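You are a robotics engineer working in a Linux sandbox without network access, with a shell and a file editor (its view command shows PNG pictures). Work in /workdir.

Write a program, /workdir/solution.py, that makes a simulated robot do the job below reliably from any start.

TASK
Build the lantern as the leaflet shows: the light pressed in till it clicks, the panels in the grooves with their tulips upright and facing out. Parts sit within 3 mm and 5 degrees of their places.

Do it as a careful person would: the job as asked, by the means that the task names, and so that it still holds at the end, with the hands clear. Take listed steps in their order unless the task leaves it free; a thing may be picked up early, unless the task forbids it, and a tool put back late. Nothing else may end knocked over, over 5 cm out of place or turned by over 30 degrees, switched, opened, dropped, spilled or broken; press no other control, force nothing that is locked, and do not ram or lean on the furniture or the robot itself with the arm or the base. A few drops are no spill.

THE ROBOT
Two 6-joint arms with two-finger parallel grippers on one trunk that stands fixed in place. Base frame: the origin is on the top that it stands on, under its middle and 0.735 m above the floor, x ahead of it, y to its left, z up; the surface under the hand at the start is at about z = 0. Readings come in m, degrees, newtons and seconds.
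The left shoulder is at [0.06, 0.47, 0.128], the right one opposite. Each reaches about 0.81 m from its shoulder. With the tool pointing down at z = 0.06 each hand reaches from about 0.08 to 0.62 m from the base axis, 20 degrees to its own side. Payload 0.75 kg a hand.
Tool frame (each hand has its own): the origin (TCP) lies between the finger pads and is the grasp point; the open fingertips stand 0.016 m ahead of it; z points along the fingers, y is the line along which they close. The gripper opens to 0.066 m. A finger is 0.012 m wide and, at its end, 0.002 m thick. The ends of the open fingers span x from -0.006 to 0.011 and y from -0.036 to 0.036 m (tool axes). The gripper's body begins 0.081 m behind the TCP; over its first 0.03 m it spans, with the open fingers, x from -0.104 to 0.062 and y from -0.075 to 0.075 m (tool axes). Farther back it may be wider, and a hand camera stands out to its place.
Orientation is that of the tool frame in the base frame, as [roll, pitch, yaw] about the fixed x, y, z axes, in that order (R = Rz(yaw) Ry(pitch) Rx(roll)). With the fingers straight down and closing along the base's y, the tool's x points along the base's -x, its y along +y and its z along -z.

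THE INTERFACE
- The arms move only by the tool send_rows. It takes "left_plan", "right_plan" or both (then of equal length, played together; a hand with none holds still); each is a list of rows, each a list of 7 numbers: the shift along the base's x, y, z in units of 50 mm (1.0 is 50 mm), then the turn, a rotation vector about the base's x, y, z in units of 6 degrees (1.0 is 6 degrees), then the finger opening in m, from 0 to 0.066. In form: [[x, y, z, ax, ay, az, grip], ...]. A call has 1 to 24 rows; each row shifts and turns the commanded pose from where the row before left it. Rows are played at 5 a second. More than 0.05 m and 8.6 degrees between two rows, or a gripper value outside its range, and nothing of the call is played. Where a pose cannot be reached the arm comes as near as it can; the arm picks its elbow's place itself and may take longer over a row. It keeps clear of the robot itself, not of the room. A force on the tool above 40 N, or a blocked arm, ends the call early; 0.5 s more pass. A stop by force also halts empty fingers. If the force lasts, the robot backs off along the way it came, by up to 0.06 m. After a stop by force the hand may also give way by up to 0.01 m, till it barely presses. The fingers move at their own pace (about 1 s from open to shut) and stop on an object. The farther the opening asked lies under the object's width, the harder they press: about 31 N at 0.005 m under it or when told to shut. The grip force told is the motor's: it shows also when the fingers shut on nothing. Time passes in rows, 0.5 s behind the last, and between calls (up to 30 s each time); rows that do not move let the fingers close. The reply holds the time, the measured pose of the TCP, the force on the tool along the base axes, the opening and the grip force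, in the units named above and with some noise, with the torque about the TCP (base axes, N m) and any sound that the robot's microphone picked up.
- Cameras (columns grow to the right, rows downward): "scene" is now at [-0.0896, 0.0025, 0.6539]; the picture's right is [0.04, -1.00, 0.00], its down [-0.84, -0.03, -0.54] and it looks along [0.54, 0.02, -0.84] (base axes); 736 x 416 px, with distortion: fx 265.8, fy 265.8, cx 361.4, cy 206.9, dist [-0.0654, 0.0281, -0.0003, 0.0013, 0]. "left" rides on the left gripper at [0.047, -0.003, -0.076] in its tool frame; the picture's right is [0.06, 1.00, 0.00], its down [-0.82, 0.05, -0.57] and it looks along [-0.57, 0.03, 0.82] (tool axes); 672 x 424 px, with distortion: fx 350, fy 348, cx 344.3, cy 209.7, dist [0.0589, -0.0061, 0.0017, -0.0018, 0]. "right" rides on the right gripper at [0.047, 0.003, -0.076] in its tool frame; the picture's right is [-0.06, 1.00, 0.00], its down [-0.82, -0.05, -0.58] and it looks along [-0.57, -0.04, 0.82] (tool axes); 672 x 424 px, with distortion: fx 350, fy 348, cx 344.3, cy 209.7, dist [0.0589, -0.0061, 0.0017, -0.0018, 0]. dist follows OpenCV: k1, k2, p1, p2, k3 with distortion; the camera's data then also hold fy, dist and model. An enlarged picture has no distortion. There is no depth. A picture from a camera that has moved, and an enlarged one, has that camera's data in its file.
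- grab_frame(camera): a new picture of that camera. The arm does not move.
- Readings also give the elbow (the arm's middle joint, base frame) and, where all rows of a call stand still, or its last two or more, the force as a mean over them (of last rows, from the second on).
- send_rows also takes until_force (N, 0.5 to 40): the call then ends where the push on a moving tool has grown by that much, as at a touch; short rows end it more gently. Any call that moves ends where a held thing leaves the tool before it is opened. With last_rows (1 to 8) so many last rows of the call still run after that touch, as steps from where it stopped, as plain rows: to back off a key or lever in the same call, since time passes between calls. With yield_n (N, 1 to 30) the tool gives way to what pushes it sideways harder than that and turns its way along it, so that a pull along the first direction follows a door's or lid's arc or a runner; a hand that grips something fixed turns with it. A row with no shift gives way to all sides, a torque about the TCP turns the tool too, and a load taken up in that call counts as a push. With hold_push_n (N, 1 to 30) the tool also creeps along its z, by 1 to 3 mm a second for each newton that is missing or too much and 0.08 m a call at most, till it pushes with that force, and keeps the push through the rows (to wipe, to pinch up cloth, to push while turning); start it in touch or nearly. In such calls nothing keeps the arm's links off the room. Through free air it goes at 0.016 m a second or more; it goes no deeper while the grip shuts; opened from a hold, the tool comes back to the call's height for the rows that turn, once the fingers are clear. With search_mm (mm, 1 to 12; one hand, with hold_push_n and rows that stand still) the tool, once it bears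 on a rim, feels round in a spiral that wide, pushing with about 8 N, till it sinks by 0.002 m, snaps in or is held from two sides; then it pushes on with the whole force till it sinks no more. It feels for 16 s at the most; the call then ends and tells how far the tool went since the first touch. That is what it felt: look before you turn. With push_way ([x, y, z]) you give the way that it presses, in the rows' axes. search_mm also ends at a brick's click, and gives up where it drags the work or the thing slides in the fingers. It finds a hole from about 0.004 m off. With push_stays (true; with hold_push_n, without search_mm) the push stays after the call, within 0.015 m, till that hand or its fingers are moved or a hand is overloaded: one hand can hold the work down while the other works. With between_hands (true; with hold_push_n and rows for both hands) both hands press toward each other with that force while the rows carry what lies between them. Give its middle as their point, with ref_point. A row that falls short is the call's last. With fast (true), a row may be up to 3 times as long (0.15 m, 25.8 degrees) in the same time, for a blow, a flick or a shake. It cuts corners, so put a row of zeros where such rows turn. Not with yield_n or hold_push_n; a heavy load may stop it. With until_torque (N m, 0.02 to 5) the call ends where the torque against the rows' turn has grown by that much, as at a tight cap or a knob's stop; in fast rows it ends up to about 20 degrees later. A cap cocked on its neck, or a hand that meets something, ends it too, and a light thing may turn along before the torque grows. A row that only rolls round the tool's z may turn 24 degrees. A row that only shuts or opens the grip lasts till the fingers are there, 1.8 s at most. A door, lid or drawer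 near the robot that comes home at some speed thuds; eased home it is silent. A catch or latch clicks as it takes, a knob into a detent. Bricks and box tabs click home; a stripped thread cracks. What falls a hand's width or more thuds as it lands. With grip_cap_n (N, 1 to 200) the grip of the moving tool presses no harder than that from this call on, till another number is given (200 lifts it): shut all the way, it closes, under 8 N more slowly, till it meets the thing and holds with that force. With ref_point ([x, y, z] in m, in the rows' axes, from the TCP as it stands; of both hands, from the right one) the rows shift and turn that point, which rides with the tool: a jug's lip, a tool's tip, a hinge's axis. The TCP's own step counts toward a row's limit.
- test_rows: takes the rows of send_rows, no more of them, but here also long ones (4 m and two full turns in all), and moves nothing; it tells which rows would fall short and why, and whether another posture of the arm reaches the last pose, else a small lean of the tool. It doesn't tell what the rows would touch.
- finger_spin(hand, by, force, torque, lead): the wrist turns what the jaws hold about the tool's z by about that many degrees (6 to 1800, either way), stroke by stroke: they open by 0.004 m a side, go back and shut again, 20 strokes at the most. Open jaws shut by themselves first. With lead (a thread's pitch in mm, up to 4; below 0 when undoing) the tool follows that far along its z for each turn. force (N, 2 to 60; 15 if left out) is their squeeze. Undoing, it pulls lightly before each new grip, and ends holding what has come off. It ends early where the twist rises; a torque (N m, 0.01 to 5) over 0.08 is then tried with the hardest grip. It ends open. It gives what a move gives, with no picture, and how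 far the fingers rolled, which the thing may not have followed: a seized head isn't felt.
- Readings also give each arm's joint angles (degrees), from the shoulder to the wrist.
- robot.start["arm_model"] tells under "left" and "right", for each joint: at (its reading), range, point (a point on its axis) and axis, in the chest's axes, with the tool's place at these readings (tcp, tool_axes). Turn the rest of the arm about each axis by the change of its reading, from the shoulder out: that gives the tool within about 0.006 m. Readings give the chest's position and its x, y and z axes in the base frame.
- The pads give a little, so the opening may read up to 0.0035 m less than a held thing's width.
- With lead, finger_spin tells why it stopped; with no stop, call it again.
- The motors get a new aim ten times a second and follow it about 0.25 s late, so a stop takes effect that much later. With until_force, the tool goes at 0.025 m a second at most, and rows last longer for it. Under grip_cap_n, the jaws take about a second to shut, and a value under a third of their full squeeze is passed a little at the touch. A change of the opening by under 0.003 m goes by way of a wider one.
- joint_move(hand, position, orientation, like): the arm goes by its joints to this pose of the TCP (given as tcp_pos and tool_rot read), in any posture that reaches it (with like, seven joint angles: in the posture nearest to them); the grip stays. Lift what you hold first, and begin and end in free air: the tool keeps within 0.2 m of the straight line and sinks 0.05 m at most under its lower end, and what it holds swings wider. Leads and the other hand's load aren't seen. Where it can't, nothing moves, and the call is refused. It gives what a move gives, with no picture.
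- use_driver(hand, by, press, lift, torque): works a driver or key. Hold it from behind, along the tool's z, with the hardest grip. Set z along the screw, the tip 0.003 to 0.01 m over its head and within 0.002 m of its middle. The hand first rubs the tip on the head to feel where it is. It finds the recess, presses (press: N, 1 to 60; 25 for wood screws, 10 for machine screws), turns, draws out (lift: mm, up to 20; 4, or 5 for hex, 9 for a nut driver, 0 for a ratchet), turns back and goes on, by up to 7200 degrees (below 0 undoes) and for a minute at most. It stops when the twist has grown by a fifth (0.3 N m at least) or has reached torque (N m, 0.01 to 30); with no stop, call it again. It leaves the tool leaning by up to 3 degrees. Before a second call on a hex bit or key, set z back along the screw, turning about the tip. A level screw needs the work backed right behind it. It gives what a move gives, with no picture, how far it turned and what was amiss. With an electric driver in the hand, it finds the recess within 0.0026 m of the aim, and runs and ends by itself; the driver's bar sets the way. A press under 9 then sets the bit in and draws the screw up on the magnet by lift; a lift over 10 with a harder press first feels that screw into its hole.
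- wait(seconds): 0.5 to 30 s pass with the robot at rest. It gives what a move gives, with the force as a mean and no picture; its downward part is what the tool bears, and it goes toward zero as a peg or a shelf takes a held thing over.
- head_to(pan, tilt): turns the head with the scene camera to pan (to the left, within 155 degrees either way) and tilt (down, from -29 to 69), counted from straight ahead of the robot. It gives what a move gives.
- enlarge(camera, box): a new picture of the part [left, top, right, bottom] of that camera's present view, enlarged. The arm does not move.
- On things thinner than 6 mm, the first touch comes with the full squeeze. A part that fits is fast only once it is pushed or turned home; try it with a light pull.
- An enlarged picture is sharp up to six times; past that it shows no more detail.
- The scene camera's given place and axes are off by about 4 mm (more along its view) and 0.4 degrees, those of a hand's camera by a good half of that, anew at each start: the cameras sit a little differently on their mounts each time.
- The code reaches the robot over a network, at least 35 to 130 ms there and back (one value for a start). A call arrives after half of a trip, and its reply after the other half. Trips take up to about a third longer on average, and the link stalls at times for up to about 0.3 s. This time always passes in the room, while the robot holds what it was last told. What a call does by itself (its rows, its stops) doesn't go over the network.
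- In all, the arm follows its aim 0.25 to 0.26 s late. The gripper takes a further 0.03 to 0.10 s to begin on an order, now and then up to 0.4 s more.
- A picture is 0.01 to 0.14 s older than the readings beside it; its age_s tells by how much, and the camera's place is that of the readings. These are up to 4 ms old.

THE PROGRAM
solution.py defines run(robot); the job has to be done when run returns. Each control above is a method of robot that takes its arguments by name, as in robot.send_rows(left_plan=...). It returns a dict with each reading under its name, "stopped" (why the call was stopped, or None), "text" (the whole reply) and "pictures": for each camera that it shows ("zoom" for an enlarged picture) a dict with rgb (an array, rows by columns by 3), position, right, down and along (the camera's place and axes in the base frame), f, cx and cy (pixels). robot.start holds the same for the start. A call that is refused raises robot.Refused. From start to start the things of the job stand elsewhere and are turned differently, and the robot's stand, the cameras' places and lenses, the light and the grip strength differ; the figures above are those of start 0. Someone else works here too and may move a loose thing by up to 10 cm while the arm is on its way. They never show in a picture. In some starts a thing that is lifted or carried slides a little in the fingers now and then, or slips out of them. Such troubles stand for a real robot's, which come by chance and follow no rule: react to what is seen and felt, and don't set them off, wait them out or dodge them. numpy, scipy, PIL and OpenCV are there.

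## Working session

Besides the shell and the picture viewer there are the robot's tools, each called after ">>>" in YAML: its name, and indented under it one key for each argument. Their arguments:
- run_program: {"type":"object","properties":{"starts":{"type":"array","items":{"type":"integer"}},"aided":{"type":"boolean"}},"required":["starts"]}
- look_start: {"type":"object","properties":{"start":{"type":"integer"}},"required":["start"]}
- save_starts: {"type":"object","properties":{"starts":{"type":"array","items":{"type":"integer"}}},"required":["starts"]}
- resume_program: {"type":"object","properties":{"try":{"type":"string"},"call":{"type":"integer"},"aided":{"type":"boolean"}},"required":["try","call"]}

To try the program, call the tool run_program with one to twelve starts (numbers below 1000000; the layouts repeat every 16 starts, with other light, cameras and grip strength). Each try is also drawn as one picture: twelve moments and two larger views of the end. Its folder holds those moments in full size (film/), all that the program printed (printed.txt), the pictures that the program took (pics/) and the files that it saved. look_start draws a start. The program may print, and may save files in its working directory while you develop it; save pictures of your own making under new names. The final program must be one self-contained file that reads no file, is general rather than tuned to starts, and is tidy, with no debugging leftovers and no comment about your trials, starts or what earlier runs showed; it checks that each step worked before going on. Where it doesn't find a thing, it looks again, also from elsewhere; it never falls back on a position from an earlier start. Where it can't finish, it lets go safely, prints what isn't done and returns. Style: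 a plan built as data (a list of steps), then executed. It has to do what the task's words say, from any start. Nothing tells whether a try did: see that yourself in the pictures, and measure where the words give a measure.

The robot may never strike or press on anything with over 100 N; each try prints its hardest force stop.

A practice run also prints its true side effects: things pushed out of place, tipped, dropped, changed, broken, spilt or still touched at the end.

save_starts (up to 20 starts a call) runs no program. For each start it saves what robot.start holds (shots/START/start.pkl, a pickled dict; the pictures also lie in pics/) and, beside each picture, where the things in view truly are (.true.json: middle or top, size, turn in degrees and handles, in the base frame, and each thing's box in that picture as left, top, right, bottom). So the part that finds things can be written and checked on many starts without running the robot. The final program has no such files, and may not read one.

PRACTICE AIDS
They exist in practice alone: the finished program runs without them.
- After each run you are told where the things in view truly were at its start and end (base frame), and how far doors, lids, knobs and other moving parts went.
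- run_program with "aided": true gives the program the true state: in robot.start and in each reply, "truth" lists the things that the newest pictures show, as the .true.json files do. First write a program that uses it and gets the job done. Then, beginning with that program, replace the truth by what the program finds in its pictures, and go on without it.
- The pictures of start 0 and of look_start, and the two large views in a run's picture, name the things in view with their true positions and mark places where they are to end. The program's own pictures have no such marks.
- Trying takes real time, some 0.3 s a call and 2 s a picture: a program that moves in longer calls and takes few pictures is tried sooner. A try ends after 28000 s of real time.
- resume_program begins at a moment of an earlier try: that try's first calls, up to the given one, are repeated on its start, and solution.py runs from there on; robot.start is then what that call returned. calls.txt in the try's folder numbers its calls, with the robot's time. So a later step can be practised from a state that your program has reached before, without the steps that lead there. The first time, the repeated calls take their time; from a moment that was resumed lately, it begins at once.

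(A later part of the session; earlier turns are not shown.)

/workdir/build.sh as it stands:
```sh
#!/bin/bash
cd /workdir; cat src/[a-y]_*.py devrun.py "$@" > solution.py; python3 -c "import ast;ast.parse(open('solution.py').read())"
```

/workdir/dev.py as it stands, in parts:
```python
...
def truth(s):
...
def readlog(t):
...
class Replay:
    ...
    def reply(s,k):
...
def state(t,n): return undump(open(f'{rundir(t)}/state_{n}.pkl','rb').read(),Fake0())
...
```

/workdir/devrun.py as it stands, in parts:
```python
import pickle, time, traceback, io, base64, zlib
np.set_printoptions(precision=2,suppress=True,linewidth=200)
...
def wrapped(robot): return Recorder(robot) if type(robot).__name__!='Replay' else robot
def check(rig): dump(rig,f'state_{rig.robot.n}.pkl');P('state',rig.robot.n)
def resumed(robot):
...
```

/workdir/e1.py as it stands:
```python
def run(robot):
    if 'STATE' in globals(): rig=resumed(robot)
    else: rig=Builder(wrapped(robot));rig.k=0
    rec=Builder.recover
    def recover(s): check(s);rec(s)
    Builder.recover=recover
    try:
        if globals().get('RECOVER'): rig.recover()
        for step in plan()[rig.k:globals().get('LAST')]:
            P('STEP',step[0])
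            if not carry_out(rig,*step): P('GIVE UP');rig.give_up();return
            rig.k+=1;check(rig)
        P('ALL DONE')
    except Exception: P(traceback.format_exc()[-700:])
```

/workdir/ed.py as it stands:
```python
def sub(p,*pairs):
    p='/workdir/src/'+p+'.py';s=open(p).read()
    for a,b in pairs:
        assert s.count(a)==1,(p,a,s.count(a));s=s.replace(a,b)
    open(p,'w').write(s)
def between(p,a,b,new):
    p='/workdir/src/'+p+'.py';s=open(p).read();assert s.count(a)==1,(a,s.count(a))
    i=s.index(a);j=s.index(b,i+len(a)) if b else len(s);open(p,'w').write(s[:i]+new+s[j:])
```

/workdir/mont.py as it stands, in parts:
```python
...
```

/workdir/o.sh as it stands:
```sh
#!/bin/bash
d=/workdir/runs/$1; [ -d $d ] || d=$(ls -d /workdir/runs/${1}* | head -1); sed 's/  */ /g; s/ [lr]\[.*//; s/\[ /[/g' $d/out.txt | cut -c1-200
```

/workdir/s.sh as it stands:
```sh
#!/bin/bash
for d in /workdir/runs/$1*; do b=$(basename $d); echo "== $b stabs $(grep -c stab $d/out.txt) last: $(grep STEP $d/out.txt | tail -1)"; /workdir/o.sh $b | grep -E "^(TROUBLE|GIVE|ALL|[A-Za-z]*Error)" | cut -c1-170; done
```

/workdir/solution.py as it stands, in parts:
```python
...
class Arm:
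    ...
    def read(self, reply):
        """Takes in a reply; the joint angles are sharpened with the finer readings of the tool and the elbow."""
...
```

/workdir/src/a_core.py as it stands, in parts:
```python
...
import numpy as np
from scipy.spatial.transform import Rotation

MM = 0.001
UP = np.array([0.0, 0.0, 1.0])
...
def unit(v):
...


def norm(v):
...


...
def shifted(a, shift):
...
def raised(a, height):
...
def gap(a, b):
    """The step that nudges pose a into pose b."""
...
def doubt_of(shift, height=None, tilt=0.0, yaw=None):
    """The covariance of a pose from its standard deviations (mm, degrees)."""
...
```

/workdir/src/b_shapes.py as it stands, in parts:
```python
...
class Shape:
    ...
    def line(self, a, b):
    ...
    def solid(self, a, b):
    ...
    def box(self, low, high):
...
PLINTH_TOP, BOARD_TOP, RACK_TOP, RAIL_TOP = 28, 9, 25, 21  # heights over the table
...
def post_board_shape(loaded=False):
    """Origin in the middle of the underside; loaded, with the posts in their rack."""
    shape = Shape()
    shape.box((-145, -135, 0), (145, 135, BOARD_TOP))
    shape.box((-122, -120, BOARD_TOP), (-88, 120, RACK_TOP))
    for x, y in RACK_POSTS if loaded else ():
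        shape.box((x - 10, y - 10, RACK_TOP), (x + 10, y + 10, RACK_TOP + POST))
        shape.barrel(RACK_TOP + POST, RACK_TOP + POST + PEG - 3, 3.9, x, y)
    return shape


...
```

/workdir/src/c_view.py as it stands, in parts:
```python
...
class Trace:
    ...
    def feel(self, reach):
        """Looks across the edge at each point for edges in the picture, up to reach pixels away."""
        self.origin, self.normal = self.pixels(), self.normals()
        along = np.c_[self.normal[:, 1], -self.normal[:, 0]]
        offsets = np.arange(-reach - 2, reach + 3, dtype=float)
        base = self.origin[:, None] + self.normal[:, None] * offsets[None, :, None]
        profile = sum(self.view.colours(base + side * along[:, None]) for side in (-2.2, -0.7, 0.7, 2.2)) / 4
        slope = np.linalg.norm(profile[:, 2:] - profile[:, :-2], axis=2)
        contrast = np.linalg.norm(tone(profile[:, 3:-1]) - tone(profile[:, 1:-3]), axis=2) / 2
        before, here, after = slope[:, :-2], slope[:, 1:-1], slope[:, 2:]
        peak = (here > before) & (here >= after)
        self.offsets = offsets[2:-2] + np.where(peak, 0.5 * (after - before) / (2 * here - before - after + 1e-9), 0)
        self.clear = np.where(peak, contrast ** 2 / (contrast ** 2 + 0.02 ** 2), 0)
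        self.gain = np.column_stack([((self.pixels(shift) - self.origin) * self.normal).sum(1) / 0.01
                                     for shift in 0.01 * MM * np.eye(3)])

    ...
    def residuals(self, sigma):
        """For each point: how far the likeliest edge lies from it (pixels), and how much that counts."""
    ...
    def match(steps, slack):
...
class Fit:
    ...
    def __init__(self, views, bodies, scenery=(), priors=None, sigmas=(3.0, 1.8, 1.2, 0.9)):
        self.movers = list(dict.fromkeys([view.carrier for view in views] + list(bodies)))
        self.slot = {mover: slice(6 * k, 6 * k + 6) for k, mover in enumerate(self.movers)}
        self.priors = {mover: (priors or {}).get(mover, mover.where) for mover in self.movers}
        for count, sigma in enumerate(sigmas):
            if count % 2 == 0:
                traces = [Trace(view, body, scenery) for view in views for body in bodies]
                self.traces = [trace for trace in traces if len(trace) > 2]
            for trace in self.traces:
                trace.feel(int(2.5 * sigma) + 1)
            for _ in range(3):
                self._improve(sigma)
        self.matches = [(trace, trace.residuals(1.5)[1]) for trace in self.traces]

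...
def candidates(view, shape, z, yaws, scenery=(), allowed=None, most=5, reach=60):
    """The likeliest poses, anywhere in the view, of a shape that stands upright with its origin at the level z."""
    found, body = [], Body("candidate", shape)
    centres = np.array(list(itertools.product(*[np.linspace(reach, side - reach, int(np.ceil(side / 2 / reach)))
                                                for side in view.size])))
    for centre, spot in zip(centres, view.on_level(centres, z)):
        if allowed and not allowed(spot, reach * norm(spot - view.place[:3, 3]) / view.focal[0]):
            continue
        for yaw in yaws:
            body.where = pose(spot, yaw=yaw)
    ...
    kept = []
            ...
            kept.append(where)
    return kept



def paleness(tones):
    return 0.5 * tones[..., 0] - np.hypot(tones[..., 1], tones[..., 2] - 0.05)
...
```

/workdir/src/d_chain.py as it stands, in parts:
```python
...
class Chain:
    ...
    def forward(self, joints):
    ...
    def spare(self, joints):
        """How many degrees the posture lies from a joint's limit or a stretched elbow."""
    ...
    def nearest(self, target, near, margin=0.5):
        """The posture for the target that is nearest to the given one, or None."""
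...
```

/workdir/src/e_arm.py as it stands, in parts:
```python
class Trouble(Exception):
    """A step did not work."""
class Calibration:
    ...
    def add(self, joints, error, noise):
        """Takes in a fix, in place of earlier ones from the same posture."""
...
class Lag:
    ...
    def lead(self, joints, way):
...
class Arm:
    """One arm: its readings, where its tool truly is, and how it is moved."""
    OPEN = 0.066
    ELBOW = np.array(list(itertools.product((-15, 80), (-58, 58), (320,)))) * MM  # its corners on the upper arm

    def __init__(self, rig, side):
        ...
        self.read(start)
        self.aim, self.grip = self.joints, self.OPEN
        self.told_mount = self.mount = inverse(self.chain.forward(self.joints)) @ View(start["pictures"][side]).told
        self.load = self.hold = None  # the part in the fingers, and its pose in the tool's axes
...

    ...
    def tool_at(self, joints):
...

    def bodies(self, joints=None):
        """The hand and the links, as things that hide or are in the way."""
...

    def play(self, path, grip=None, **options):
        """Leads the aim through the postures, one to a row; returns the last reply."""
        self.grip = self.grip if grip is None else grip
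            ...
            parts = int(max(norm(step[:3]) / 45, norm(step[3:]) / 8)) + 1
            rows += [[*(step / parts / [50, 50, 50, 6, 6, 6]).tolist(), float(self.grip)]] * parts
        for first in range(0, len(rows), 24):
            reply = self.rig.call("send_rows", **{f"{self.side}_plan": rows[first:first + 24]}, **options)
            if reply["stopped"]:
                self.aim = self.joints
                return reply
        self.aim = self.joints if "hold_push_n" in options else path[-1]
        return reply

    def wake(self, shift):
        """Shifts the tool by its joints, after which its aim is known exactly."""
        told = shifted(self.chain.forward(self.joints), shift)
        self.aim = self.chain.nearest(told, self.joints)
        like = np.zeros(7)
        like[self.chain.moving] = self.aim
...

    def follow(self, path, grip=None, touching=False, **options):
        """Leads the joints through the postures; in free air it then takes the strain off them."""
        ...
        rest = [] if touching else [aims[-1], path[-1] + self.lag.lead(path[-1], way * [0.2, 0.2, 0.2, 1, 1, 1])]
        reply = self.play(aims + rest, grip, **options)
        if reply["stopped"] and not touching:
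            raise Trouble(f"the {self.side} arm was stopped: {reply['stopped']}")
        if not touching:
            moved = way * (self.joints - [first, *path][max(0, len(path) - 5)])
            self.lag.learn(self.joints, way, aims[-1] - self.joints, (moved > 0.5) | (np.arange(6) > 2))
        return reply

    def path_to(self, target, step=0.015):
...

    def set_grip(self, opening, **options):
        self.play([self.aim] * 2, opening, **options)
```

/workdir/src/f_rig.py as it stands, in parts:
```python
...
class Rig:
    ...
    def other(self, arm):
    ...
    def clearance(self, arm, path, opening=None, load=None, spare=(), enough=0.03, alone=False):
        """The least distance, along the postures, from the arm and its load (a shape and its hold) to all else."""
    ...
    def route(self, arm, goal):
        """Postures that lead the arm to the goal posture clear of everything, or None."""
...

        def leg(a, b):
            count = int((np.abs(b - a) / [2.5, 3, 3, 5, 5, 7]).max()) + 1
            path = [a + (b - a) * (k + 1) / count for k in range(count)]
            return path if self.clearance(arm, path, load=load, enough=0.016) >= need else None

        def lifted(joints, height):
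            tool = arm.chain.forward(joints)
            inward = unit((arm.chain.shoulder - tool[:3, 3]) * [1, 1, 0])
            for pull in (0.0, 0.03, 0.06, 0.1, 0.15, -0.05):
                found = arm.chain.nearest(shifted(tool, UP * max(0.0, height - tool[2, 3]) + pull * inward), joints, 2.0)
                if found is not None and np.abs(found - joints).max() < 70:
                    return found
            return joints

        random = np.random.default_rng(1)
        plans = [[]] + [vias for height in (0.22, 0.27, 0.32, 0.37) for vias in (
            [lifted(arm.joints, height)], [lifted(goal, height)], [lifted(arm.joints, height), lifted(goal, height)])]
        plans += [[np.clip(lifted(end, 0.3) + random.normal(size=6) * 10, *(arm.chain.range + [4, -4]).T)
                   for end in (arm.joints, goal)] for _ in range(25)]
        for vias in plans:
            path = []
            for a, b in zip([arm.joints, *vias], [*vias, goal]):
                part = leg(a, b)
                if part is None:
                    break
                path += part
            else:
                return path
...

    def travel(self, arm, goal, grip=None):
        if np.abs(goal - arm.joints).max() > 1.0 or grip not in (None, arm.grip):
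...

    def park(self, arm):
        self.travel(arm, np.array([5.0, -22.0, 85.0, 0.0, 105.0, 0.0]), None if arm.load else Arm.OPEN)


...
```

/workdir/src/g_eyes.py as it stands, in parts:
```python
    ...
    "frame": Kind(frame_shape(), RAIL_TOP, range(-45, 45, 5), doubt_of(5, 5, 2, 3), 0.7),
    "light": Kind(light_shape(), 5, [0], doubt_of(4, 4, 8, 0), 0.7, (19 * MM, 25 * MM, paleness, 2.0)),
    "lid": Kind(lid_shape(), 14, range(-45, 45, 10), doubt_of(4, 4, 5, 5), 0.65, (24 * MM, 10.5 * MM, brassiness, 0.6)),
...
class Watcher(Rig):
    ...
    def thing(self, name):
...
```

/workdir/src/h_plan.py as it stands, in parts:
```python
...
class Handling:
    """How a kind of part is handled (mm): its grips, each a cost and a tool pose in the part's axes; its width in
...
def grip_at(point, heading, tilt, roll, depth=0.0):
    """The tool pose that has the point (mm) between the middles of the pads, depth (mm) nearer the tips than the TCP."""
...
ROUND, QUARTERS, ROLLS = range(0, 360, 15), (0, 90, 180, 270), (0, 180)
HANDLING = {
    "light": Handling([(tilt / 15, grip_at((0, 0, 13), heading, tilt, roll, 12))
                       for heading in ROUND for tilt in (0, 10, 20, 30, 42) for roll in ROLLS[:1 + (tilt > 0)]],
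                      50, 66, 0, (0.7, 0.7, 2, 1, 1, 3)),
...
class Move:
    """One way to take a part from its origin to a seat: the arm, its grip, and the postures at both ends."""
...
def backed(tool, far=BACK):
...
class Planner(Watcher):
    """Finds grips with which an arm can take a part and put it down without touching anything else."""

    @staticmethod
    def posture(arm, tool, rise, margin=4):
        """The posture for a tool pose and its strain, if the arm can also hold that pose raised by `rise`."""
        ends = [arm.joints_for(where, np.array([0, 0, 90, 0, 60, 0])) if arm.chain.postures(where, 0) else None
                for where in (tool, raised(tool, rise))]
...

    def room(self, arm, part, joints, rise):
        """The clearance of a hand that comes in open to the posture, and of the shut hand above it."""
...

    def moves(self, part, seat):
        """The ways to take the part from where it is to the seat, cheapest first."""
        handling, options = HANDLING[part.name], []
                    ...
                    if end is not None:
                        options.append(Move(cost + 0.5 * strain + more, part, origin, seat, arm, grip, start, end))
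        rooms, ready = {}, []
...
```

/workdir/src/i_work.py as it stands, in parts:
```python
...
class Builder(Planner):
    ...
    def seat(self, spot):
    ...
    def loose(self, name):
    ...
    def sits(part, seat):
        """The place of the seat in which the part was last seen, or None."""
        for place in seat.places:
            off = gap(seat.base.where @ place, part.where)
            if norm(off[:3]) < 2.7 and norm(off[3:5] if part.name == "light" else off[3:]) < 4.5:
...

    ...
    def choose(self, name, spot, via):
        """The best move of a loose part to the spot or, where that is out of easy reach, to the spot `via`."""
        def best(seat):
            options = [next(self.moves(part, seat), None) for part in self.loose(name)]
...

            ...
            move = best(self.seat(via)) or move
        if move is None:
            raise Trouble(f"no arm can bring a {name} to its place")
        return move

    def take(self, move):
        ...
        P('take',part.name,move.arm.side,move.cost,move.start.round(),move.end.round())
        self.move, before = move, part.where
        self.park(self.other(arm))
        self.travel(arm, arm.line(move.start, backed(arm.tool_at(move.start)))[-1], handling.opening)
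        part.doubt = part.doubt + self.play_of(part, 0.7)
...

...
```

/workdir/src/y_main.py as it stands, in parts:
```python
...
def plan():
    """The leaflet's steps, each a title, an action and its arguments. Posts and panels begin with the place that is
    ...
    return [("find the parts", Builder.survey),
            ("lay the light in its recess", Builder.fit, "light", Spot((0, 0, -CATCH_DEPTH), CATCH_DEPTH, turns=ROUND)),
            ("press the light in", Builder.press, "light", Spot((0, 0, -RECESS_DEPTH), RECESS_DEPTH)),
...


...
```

```bash
cd /workdir && ls runs/021_start33 | head -50; ls shots/1 shots/1/pics; python3 -c "
from dev import *
for k in range(16):
    T=truth(k)
    print(k,[ (n,[np.round(x['centre'],3).tolist() for x in T[n]]) for n in ('puck light','lantern lid') if n in T])
print(truth(1)['puck light'])
"
```

```text
calls.txt
film
film.png
log.pkl
o015.jpg
o016.jpg
o017.jpg
o026.jpg
o027.jpg
o036.jpg
o037.jpg
o041.jpg
o045.jpg
o050.jpg
o061.jpg
o062.jpg
o063.jpg
o064.jpg
o065.jpg
o066.jpg
o067.jpg
o068.jpg
o069.jpg
o070.jpg
o071.jpg
o072.jpg
o073.jpg
o074.jpg
o079.jpg
o090.jpg
o091.jpg
o092.jpg
o093.jpg
o094.jpg
o095.jpg
o096.jpg
o097.jpg
o098.jpg
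o099.jpg
o100.jpg
o101.jpg
o102.jpg
o103.jpg
o108.jpg
o119.jpg
o120.jpg
o121.jpg
o122.jpg
o123.jpg
o124.jpg
shots/1:
pics
start.pkl

shots/1/pics:
000_left.json
000_left.png
000_left.true.json
000_right.json
000_right.png
000_right.true.json
000_scene.json
000_scene.png
000_scene.true.json
0 [('puck light', [[0.235, -0.401, 0.023]]), ('lantern lid', [[0.515, -0.477, 0.027]])]
1 [('puck light', [[0.149, -0.358, 0.023]]), ('lantern lid', [[0.338, -0.457, 0.025]])]
2 [('puck light', [[0.445, -0.531, 0.014]]), ('lantern lid', [[0.3, -0.497, 0.026]])]
3 [('puck light', [[0.307, -0.455, 0.023]]), ('lantern lid', [[0.495, -0.472, 0.027]])]
4 [('puck light', [[0.206, -0.458, 0.02]]), ('lantern lid', [[0.522, -0.439, 0.026]])]
5 [('puck light', [[0.201, -0.281, 0.02]]), ('lantern lid', [[0.398, -0.539, 0.023]])]
6 [('puck light', [[0.29, -0.384, 0.023]]), ('lantern lid', [[0.527, -0.338, 0.025]])]
7 [('puck light', [[0.16, -0.359, 0.014]]), ('lantern lid', [[0.458, -0.547, 0.022]])]
8 [('lantern lid', [[0.388, -0.34, 0.027]])]
9 [('puck light', [[0.236, -0.479, 0.023]]), ('lantern lid', [[0.481, -0.45, 0.027]])]
10 [('puck light', [[0.309, -0.42, 0.023]]), ('lantern lid', [[0.454, -0.482, 0.027]])]
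11 [('puck light', [[0.164, -0.238, 0.014]]), ('lantern lid', [[0.427, -0.516, 0.024]])]
12 [('puck light', [[0.214, -0.401, 0.021]]), ('lantern lid', [[0.472, -0.402, 0.027]])]
13 [('puck light', [[0.169, -0.2, 0.014]]), ('lantern lid', [[0.448, -0.499, 0.027]])]
14 [('puck light', [[0.616, -0.369, 0.014]]), ('lantern lid', [[0.285, -0.477, 0.027]])]
15 [('puck light', [[0.194, -0.308, 0.019]]), ('lantern lid', [[0.312, -0.369, 0.027]])]
[{'name': 'puck light', 'centre': [0.149, -0.358, 0.023], 'size': [0.05, 0.05, 0.028], 'yaw': 121.0, 'tilt': 0, 'foot_top_z': [0.009, 0.037], 'box': [471, 259, 495, 281]}]
```

```bash
cd /workdir && ls runs/021_start33/*.jpg | tail -20 | tr '\n' ' '; python3 mont.py 1 1 runs/021_start33/o194.jpg; python3 -c "
from PIL import Image;print(Image.open('pics/m.png').size)"
```

```text
runs/021_start33/o157.jpg runs/021_start33/o158.jpg runs/021_start33/o159.jpg runs/021_start33/o160.jpg runs/021_start33/o165.jpg runs/021_start33/o176.jpg runs/021_start33/o177.jpg runs/021_start33/o178.jpg runs/021_start33/o179.jpg runs/021_start33/o180.jpg runs/021_start33/o181.jpg runs/021_start33/o182.jpg runs/021_start33/o183.jpg runs/021_start33/o184.jpg runs/021_start33/o185.jpg runs/021_start33/o186.jpg runs/021_start33/o187.jpg runs/021_start33/o188.jpg runs/021_start33/o189.jpg runs/021_start33/o194.jpg (1472, 848)
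```

View /workdir/pics/m.png

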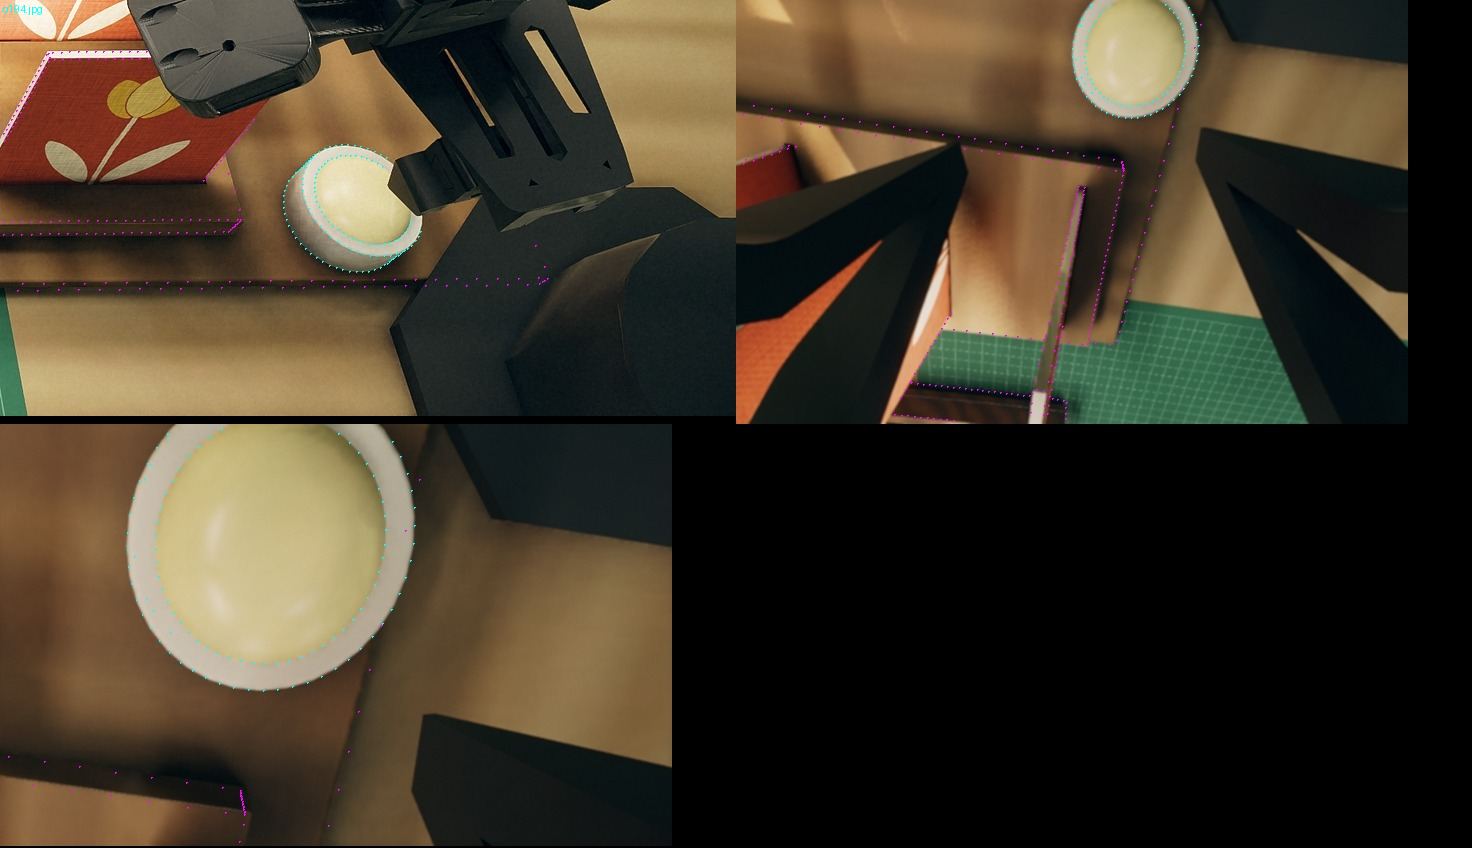

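```bash
cd /workdir && ./o.sh 021_start40 | grep -n light | head; f=$(./o.sh 021_start40 | grep "obs.*light" | head -1 | awk '{printf "%03d",$2}'); python3 mont.py 1 0.8 runs/021_start40/o$f.jpg
```

```text
9: obs 50 light 0.66 [0.1 0.2 -0.4 0.2 0.7 -0. ]
10: obs 58 light 0.65 [1.7 1.2 -1.7 -0.2 0.2 -0. ]
11: obs 72 light 0.62 [-2.9 0. 1.8 0.3 1.7 -0. ]
12: obs 81 light 0.65 [0.4 0.6 0.7 1.5 2.8 0. ]
13:TROUBLE 90 find the parts the light is nowhere to be seen
29: obs 117 light 0.67 [0.2 0.2 -1. 0.3 0.5 -0. ]
30: obs 125 light 0.69 [0.4 0.8 -0.4 0.1 0.6 0. ]
31: obs 139 light 0.61 [-2.8 0.2 1.6 0.8 1.7 0. ]
32: obs 148 light 0.65 [-1.1 -0.6 1.5 1.5 3.3 0. ]
33:TROUBLE 157 find the parts the light is nowhere to be seen
```

View /workdir/pics/m.png

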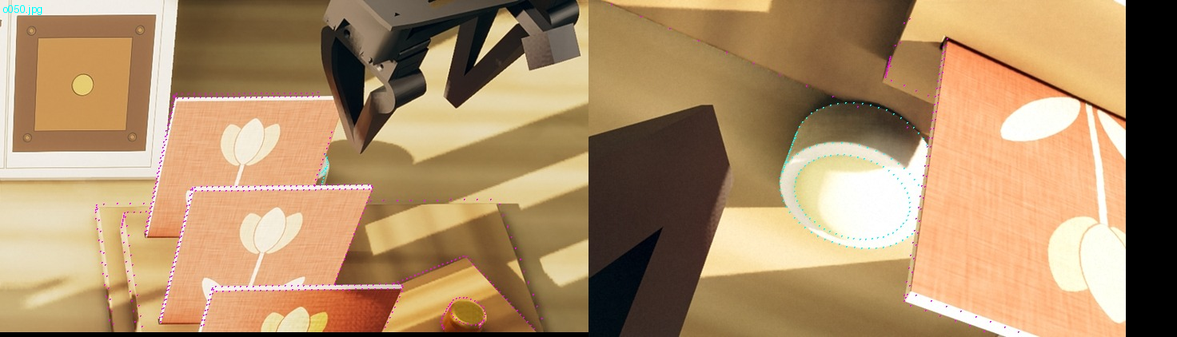

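```bash
cd /workdir && grep -h -m3 "out of reach" -r runs/021_start33/calls.txt | cut -c1-300; python3 - <<'E'
from dev import *
L=readlog('021_start33')
for k in (166,167,168): print(k,L[k][0],[ (a,b) for a,b in L[k][2].items() if a not in('truth','pictures','text') and ('reach' in a or 'stop' in a or 'short' in a)]); 
print(L[167][2]['text'][:700]);print(L[167][2].keys())
E
```

```text
166 send_rows [('stopped', None)]
167 send_rows [('stopped', None)]
168 send_rows [('stopped', None)]
t: 393.8
left_tcp_pos: [0.3102, 0.4486, 0.3702]
left_tool_rot: [179.8, 12.1, 175.5]
left_force: [-0.2, 0.1, 0.1]
left_torque: [0.01, 0.02, -0.03]
left_opening: 0.066
left_gripper_force: 0.0
left_joint angles: [5.2, -22.1, 0.0, 84.9, -0.4, 105.1, 0.5]
left_elbow: [0.003, 0.4749, 0.4279]
right_tcp_pos: [0.1603, -0.3359, 0.0685]
right_tool_rot: [-179.3, -7.7, -77.8]
right_force: [2.0, 2.5, 1.3]
right_torque: [-0.05, 0.08, 0.05]
right_opening: 0.066
right_gripper_force: 0.1
right_joint angles: [60.0, -24.3, 0.0, 146.5, -6.4, 63.3, -39.1]
right_elbow: [0.0249, -0.53, 0.4261]
right joints allow a turn about the tool's z of: [210.0, -130.0]
chest position: [-0.0, -0.0001, 0.1279]
chest axes: [[1.0,
dict_keys(['stopped', 'text', 't', 'left_tcp_pos', 'left_tool_rot', 'left_force', 'left_torque', 'left_opening', 'left_gripper_force', 'left_joint angles', 'left_elbow', 'right_tcp_pos', 'right_tool_rot', 'right_force', 'right_torque', 'right_opening', 'right_gripper_force', 'right_joint angles', 'right_elbow', "right joints allow a turn about the tool's z of", 'chest position', 'chest axes', 'head pan, tilt', 'truth', 'pictures', 'wall'])
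```

```bash
cd /workdir && python3 - <<'E'
from dev import *
import re,collections
C=collections.Counter();ex={}
for d in sorted(glob.glob('runs/02[01]*/log.pkl')):
  t=d.split('/')[1]
  try: L=readlog(t)
  except Exception as e: print(t,e);continue
  for k,(n,kw,r) in enumerate(L):
    for l in r['text'].splitlines():
        if re.match(r'(t|left_|right_|chest|head pan)[^:]*:',l): continue
        key=re.sub(r'[-\d.]+','#',l)[:150];C[key]+=1;ex.setdefault(key,set()).add(t[-2:])
for k,v in C.most_common(30): print(v,k,sorted(ex[k]))
E
```

```text
1210 # times; it has an f, cx and cy of its own ['12', '33', '34', '35', '37', '38', '40', '46', '47', 't1', 't2', 't3']
960 right joints allow a turn about the tool's z of: [#, #] ['12', '33', '34', '35', '37', '38', '40', '46', '47', 't1', 't2', 't3']
769 taken ['12', '33', '34', '35', '37', '38', '40', '46', '47', 't1', 't2', 't3']
745 left joints allow a turn about the tool's z of: [#, #] ['12', '33', '34', '35', '37', '38', '40', '46', '47', 't1', 't2', 't3']
5 heard: snap ['12', '35', '38', '46', '47']
5 right hand out of reach, approached as far as the arm can: row # (row #: the arm would meet the robot's body; short by # m and # degrees) ['33']
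```

```bash
cd /workdir && cp -r src old/src_022 && python3 - <<'E'
from ed import *
sub('b_shapes',('''    shape.box((-122, -120, BOARD_TOP), (-88, 120, RACK_TOP))
''','''    shape.box((-122, -120, BOARD_TOP), (-88, 120, RACK_TOP))
    for y in (-29.5, 29.5):
        shape.solid((-30, y - 5, BOARD_TOP), (120, y + 5, RAIL_TOP))
'''))
sub('c_view',('''        self.clear = np.where(peak,''','''        self.glare = profile[:, reach:reach + 5].min((1, 2)) > 232
        self.clear = np.where(peak,'''),
('''self.matches = [(trace, trace.residuals(1.5)[1]) for''','''self.matches = [(trace, trace.residuals(1.5)[1][~trace.glare]) for'''),
('''    return kept



''','''    return kept


'''))
sub('e_arm',('''        self.aim, self.grip = self.joints, self.OPEN
''','''        self.aim, self.grip, self.awake = self.joints, self.OPEN, False
'''),
('''            if reply["stopped"]:
                self.aim = self.joints
                return reply
        self.aim = self.joints if "hold_push_n" in options else path[-1]
        return reply
''','''            if reply["stopped"] or "out of reach" in reply["text"]:
                self.aim, self.awake = self.joints, False
                raise Trouble(f"the {self.side} arm was stopped: {reply['stopped'] or 'out of reach'}")
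        self.aim = path[-1]

    def permits(self, joints):
        """Whether the robot, which keeps clear of itself, lets a tightly folded arm come down to this posture."""
        if joints[2] < 128:
            return True
        tool = self.chain.forward(joints + self.lag.lead(joints, np.zeros(6)))
        tool = shifted(tool, 3 * MM * unit((self.chain.shoulder - tool[:3, 3]) * [1, 1, 0]))
        above = self.chain.nearest(raised(tool, 0.15), joints)
        poses = [self.chain.forward(via) for via in np.linspace(self.aim, joints if above is None else above, 7)]
        rows = [row_of(gap(a, b), self.grip) for a, b in zip(poses, [*poses[1:], tool])]
        return "would fall short" not in self.rig.robot.test_rows(**{f"{self.side}_plan": rows})["text"]
'''),
('''    def play(self, path, grip=None, **options):
        """Leads the aim through the postures, one to a row; returns the last reply."""''','''    def play(self, path, grip=None):
        """Leads the aim through the postures, one to a row."""'''),
('''rows += [[*(step / parts / [50, 50, 50, 6, 6, 6]).tolist(), float(self.grip)]] * parts''','''rows += [row_of(step / parts, self.grip)] * parts'''),
('''rows[first:first + 24]}, **options)''','''rows[first:first + 24]})'''),
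('''        self.aim = self.chain.nearest(told, self.joints)
''','''        self.aim, self.awake = self.chain.nearest(told, self.joints), True
'''),
('''touching=False, **options):''','''touching=False):'''),
('''        reply = self.play(aims + rest, grip, **options)
        if reply["stopped"] and not touching:
            raise Trouble(f"the {self.side} arm was stopped: {reply['stopped']}")
        if not touching:
''','''        self.play(aims + rest, grip)
        if self.awake and not touching:
'''),
('''(np.arange(6) > 2))
        return reply
''','''(np.arange(6) > 2))
'''),
('''    def set_grip(self, opening, **options):
        self.play([self.aim] * 2, opening, **options)
''','''    def set_grip(self, opening):
        self.play([self.aim] * 2, opening)


def row_of(step, grip):
    """The row of send_rows for a step (mm, degrees)."""
    return [*(step / [50, 50, 50, 6, 6, 6]).tolist(), float(grip)]
'''))
sub('f_rig',('''        self.travel(arm, np.array([5.0, -22.0, 85.0, 0.0, 105.0, 0.0]), None if arm.load else Arm.OPEN)
''','''        self.travel(arm, Arm.PARKED, None if arm.load else Arm.OPEN)
        if not arm.awake:
            arm.wake(0.02 * UP)
'''),
('''        plans += [[np.clip(lifted(end''','''        plans += [[*first, Arm.PARKED, *last] for first in ([], [lifted(arm.joints, 0.3)]) for last in ([], [lifted(goal, 0.3)])]
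        plans += [[np.clip(lifted(end'''))
sub('e_arm',('''    OPEN = 0.066
''','''    OPEN, PARKED = 0.066, np.array([5.0, -22.0, 85.0, 0.0, 105.0, 0.0])
'''))
sub('g_eyes',('''doubt_of(4, 4, 8, 0), 0.7, (19''','''doubt_of(4, 4, 8, 0), 0.6, (19'''))
E
./s.sh 021_start3[58]; grep -n -B3 -A1 "no free way" runs/021_start35/out.txt | cut -c1-150; ls runs/021_start35/state*
```

```text
== 021_start35 stabs 13 last: STEP check the lantern
TROUBLE 133 stand the near right post the left arm has no free way
ALL DONE
== 021_start38 stabs 13 last: STEP check the lantern
TROUBLE 181 stand the far left post the left arm has no free way
ALL DONE
48-state 132
49-STEP stand the near right post
50-take post left 1.87 [  23.  -14.  144.   62.   47. -106.] [ 66.  33.  77.  34.  31. -44.]
51:TROUBLE 133 stand the near right post the left arm has no free way
52-state 133
runs/021_start35/state_132.pkl
runs/021_start35/state_133.pkl
runs/021_start35/state_184.pkl
runs/021_start35/state_236.pkl
runs/021_start35/state_287.pkl
runs/021_start35/state_334.pkl
runs/021_start35/state_382.pkl
runs/021_start35/state_428.pkl
runs/021_start35/state_45.pkl
runs/021_start35/state_476.pkl
runs/021_start35/state_522.pkl
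runs/021_start35/state_565.pkl
runs/021_start35/state_569.pkl
runs/021_start35/state_82.pkl
runs/021_start35/state_93.pkl
```

```bash
cd /workdir && python3 - <<'E'
from ed import *
sub('h_plan',('''    "light": Handling([(tilt / 15, grip_at((0, 0, 13), heading, tilt, roll, 12))
                       for heading in ROUND for tilt in (0, 10, 20, 30, 42) for roll in ROLLS[:1 + (tilt > 0)]],''',
'''    "light": Handling([(tilt / 15, grip_at((0, 0, 13), heading, tilt, roll, 12)) for heading in np.arange(0, 360, 7.5)
                       for tilt in (0, 8, 15, 22, 30, 42) for roll in ROLLS[:1 + (tilt > 0)]],'''),
('''    """Finds grips with which an arm can take a part and put it down without touching anything else."""
''','''    """Finds grips with which an arm can take a part and put it down without touching anything else."""

    def __init__(self, robot):
        super().__init__(robot)
        self.tried = []  # the moves that have been begun
'''),
('''                        options.append(Move(cost + 0.5 * strain + more,''','''                        options.append(Move(cost + 0.5 * strain + more + worn,'''),
('''                for place in seat.places:
                    end, more''','''                worn = sum(old.part is part and old.arm is arm and np.abs(old.start - start).max() < 8 for old in self.tried)
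                for place in seat.places:
                    end, more'''),
('''    def moves(self, part, seat):
''','''    def best_move(self, parts, seat):
        """The cheapest move of any of the parts to the seat, or None."""
        options = [next((move for move in self.moves(part, seat) if move.arm.permits(move.start)), None) for part in parts]
        return min(filter(None, options), key=lambda option: option.cost, default=None)

    def moves(self, part, seat):
'''))
between('i_work','''        def best(seat):''','''        if move is None:
            raise Trouble(f"no arm can''','''        parts = self.loose(name)
        move = self.best_move(parts, self.seat(spot))
        if via and (move is None or move.cost > 6) and all(self.sits(part, self.seat(via)) is None for part in parts):
            move = self.best_move(parts, self.seat(via)) or move
''')
sub('i_work',('''        self.move, before = move, part.where
''','''        self.move, before = move, part.where
        self.tried.append(move)
'''))
sub('y_main',('turns=ROUND)','turns=ROUND[::3])'))
E
cat > t20.py <<'E'
from dev import *
Arm.permits=lambda s,q:True
for t,n,k in (('021_start35',132,4),('021_start38',180,5)):
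    rig=state(t,n);rig.tried=[];st=plan()[k];m=rig.choose(st[2],st[3],None);a=m.arm
    rig.other(a).joints=Arm.PARKED
    g=a.line(m.start,backed(a.tool_at(m.start)))[-1];t0=time.time();r=rig.route(a,g);print(st[0],r and len(r),time.time()-t0,a.joints,g)
rig=state('021_start33',172);rig.tried=[];st=plan()[1];t0=time.time()
for m in itertools.islice(rig.moves(rig.thing('light'),rig.seat(st[3])),60):
    print(round(m.cost,2),m.start.round(),m.end.round(),round(rig.room(m.arm,m.part,m.start,.03)*1e3,1),'%.0f'%(time.time()-t0))
E
python3 t20.py | awk '!s[$2$3$4$5$6$7]++' | head -40
```

```text
stand the near right post 40 0.5163717269897461 [ 52.39  35.42  70.47  47.48  39.   118.09] [  16.26  -20.08  142.18   55.83   55.54 -102.55]
stand the far left post None 0.5834898948669434 [ 57.55  11.73 109.75  59.88  29.39  98.9 ] [ 66.11  33.02  76.43 -22.07 118.05 -25.38]
3.49 [ 65. -19. 151. -10.  60. 148.] [72. 20. 99. -3. 47. 13.] 6.2 16
4.27 [ 27. -15. 151.  18.  61.  33.] [65. 42. 62. 13. 94. 32.] 4.2 17
4.76 [ 66. -17. 150. -10.  59. -31.] [69. 40. 64.  3. 90.  8.] 2.7 18
5.34 [ 66. -20. 152. -11.  59. 143.] [71. 20. 99. -0. 46.  3.] 2.6 18
5.43 [ 30. -14. 150.  16.  62.  29.] [66. 44. 60. 11. 96. 26.] 2.6 18
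5.71 [ 22.  -9. 148.  21.  65.  26.] [58. 34. 80. 30. 77. 62.] 4.6 19
6.0 [  24.  -10.  149.   21.   66. -152.] [ 69.  14. 113.   8.  23. -13.] 4.6 19
6.31 [ 25.  -7. 147.  19.  66.  23.] [58. 37. 76. 28. 82. 57.] 2.4 19
6.38 [ 43. -22. 153.   7.  56.  34.] [69. 34. 74.  3. 79. 15.] 1.6 19
6.74 [ 19. -10. 150.  24.  64.  29.] [ 62.  46.  57.  20. 100.  38.] 2.3 19
```

```bash
cd /workdir && python3 - <<'E'
from ed import *
between('f_rig','''        def leg(a, b):''','''    def travel(self''','''        def leg(a, b):
            count = int((np.abs(b - a) / Arm.STRIDE).max()) + 1
            path = [a + (b - a) * (k + 1) / count for k in range(count)]
            return path if self.clearance(arm, path, load=load, enough=0.016) >= need else None

        stops, legs = [arm.joints, goal], {}
        for more in ([], [Arm.PARKED, *arm.retreats(arm.joints), *arm.retreats(goal)]):
            stops += more
            lengths = np.linalg.norm((np.array(stops) - np.array(stops)[:, None]) / Arm.STRIDE, axis=2) + 5
            while True:
                for (a, b), path in legs.items():
                    lengths[a, b] = lengths[a, b] if path else np.inf
                before, chain = dijkstra(lengths, indices=0, return_predecessors=True)[1], [1]
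                while before[chain[0]] >= 0:
                    chain.insert(0, before[chain[0]])
                if chain[0] != 0 or len(legs) > 400:
                    break
                pairs = list(zip(chain, chain[1:]))
                for a, b in pairs[-1:] + pairs[:-1]:
                    legs[a, b] = legs.get((a, b)) or leg(stops[a], stops[b])
                    if not legs[a, b]:
                        break
                else:
                    return [joints for pair in pairs for joints in legs[pair]]
        return None

''')
sub('a_core',('from scipy.spatial','from scipy.sparse.csgraph import dijkstra\nfrom scipy.spatial'))
sub('e_arm',('''    ELBOW = ''','''    STRIDE = np.array([2.5, 3.0, 3.0, 5.0, 5.0, 7.0])  # of the joints in one row
    ELBOW = '''),
('''    def bodies(self, joints=None):''','''    def retreats(self, joints):
        """Postures above and behind this one, through which a way may lead."""
        tool = self.chain.forward(joints)
        inward = unit((self.chain.shoulder - tool[:3, 3]) * [1, 1, 0])
        shifts = [UP * rise + aside for rise in (0.05, 0.11, 0.18, 0.26) for aside in (0, 0.08 * inward, -0.06 * tool[:3, 2])]
        found = [self.chain.nearest(shifted(tool, shift), joints, 2.0) for shift in shifts]
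        found += [joints - [0, lift, bend, 0, 0, 0] for lift in (10, 22, 35) for bend in (0, 18)]
        return [q for q in found if q is not None and np.abs(q - joints).max() < 70 and self.chain.spare(q) > 2]

    def bodies(self, joints=None):'''))
E
sed -i '/021_start33/,$d' t20.py; python3 t20.py
```

```text
stand the near right post 37 0.4111170768737793 [ 52.39  35.42  70.47  47.48  39.   118.09] [  16.26  -20.08  142.18   55.83   55.54 -102.55]
stand the far left post 26 0.1582353115081787 [ 57.55  11.73 109.75  59.88  29.39  98.9 ] [ 66.11  33.02  76.43 -22.07 118.05 -25.38]
```

```bash
cd /workdir && sed -i "s/P('state',rig.robot.n)/P('state',rig.robot.n,resource.getrusage(0).ru_maxrss\/\/1024,'MB')/; s/^import pickle, time/import resource, pickle, time/" devrun.py && ./build.sh e1.py && cat > t18.py <<'E'
import dev,resource,sys
R=dev.Replay(sys.argv[1]);ns={'__name__':'sol'};exec(compile(open('solution.py').read(),'solution.py','exec'),ns);ns['P']=lambda *a:print(*a) if 'Traceback' in str(a[0]) or 'Error' in str(a[0]) else 0;ns['check']=lambda rig:None
ns['LAST']=2
try: ns['run'](R)
except SystemExit as e: print(e)
print(R.n,resource.getrusage(resource.RUSAGE_SELF).ru_maxrss/1024)
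E
python3 t18.py 021_start35; free -m
```

```text
diverged at 46: test_rows
46 368.5703125
               total        used        free      shared  buff/cache   available
Mem:            3984         378        3276          13         559        3606
Swap:              0           0           0
```

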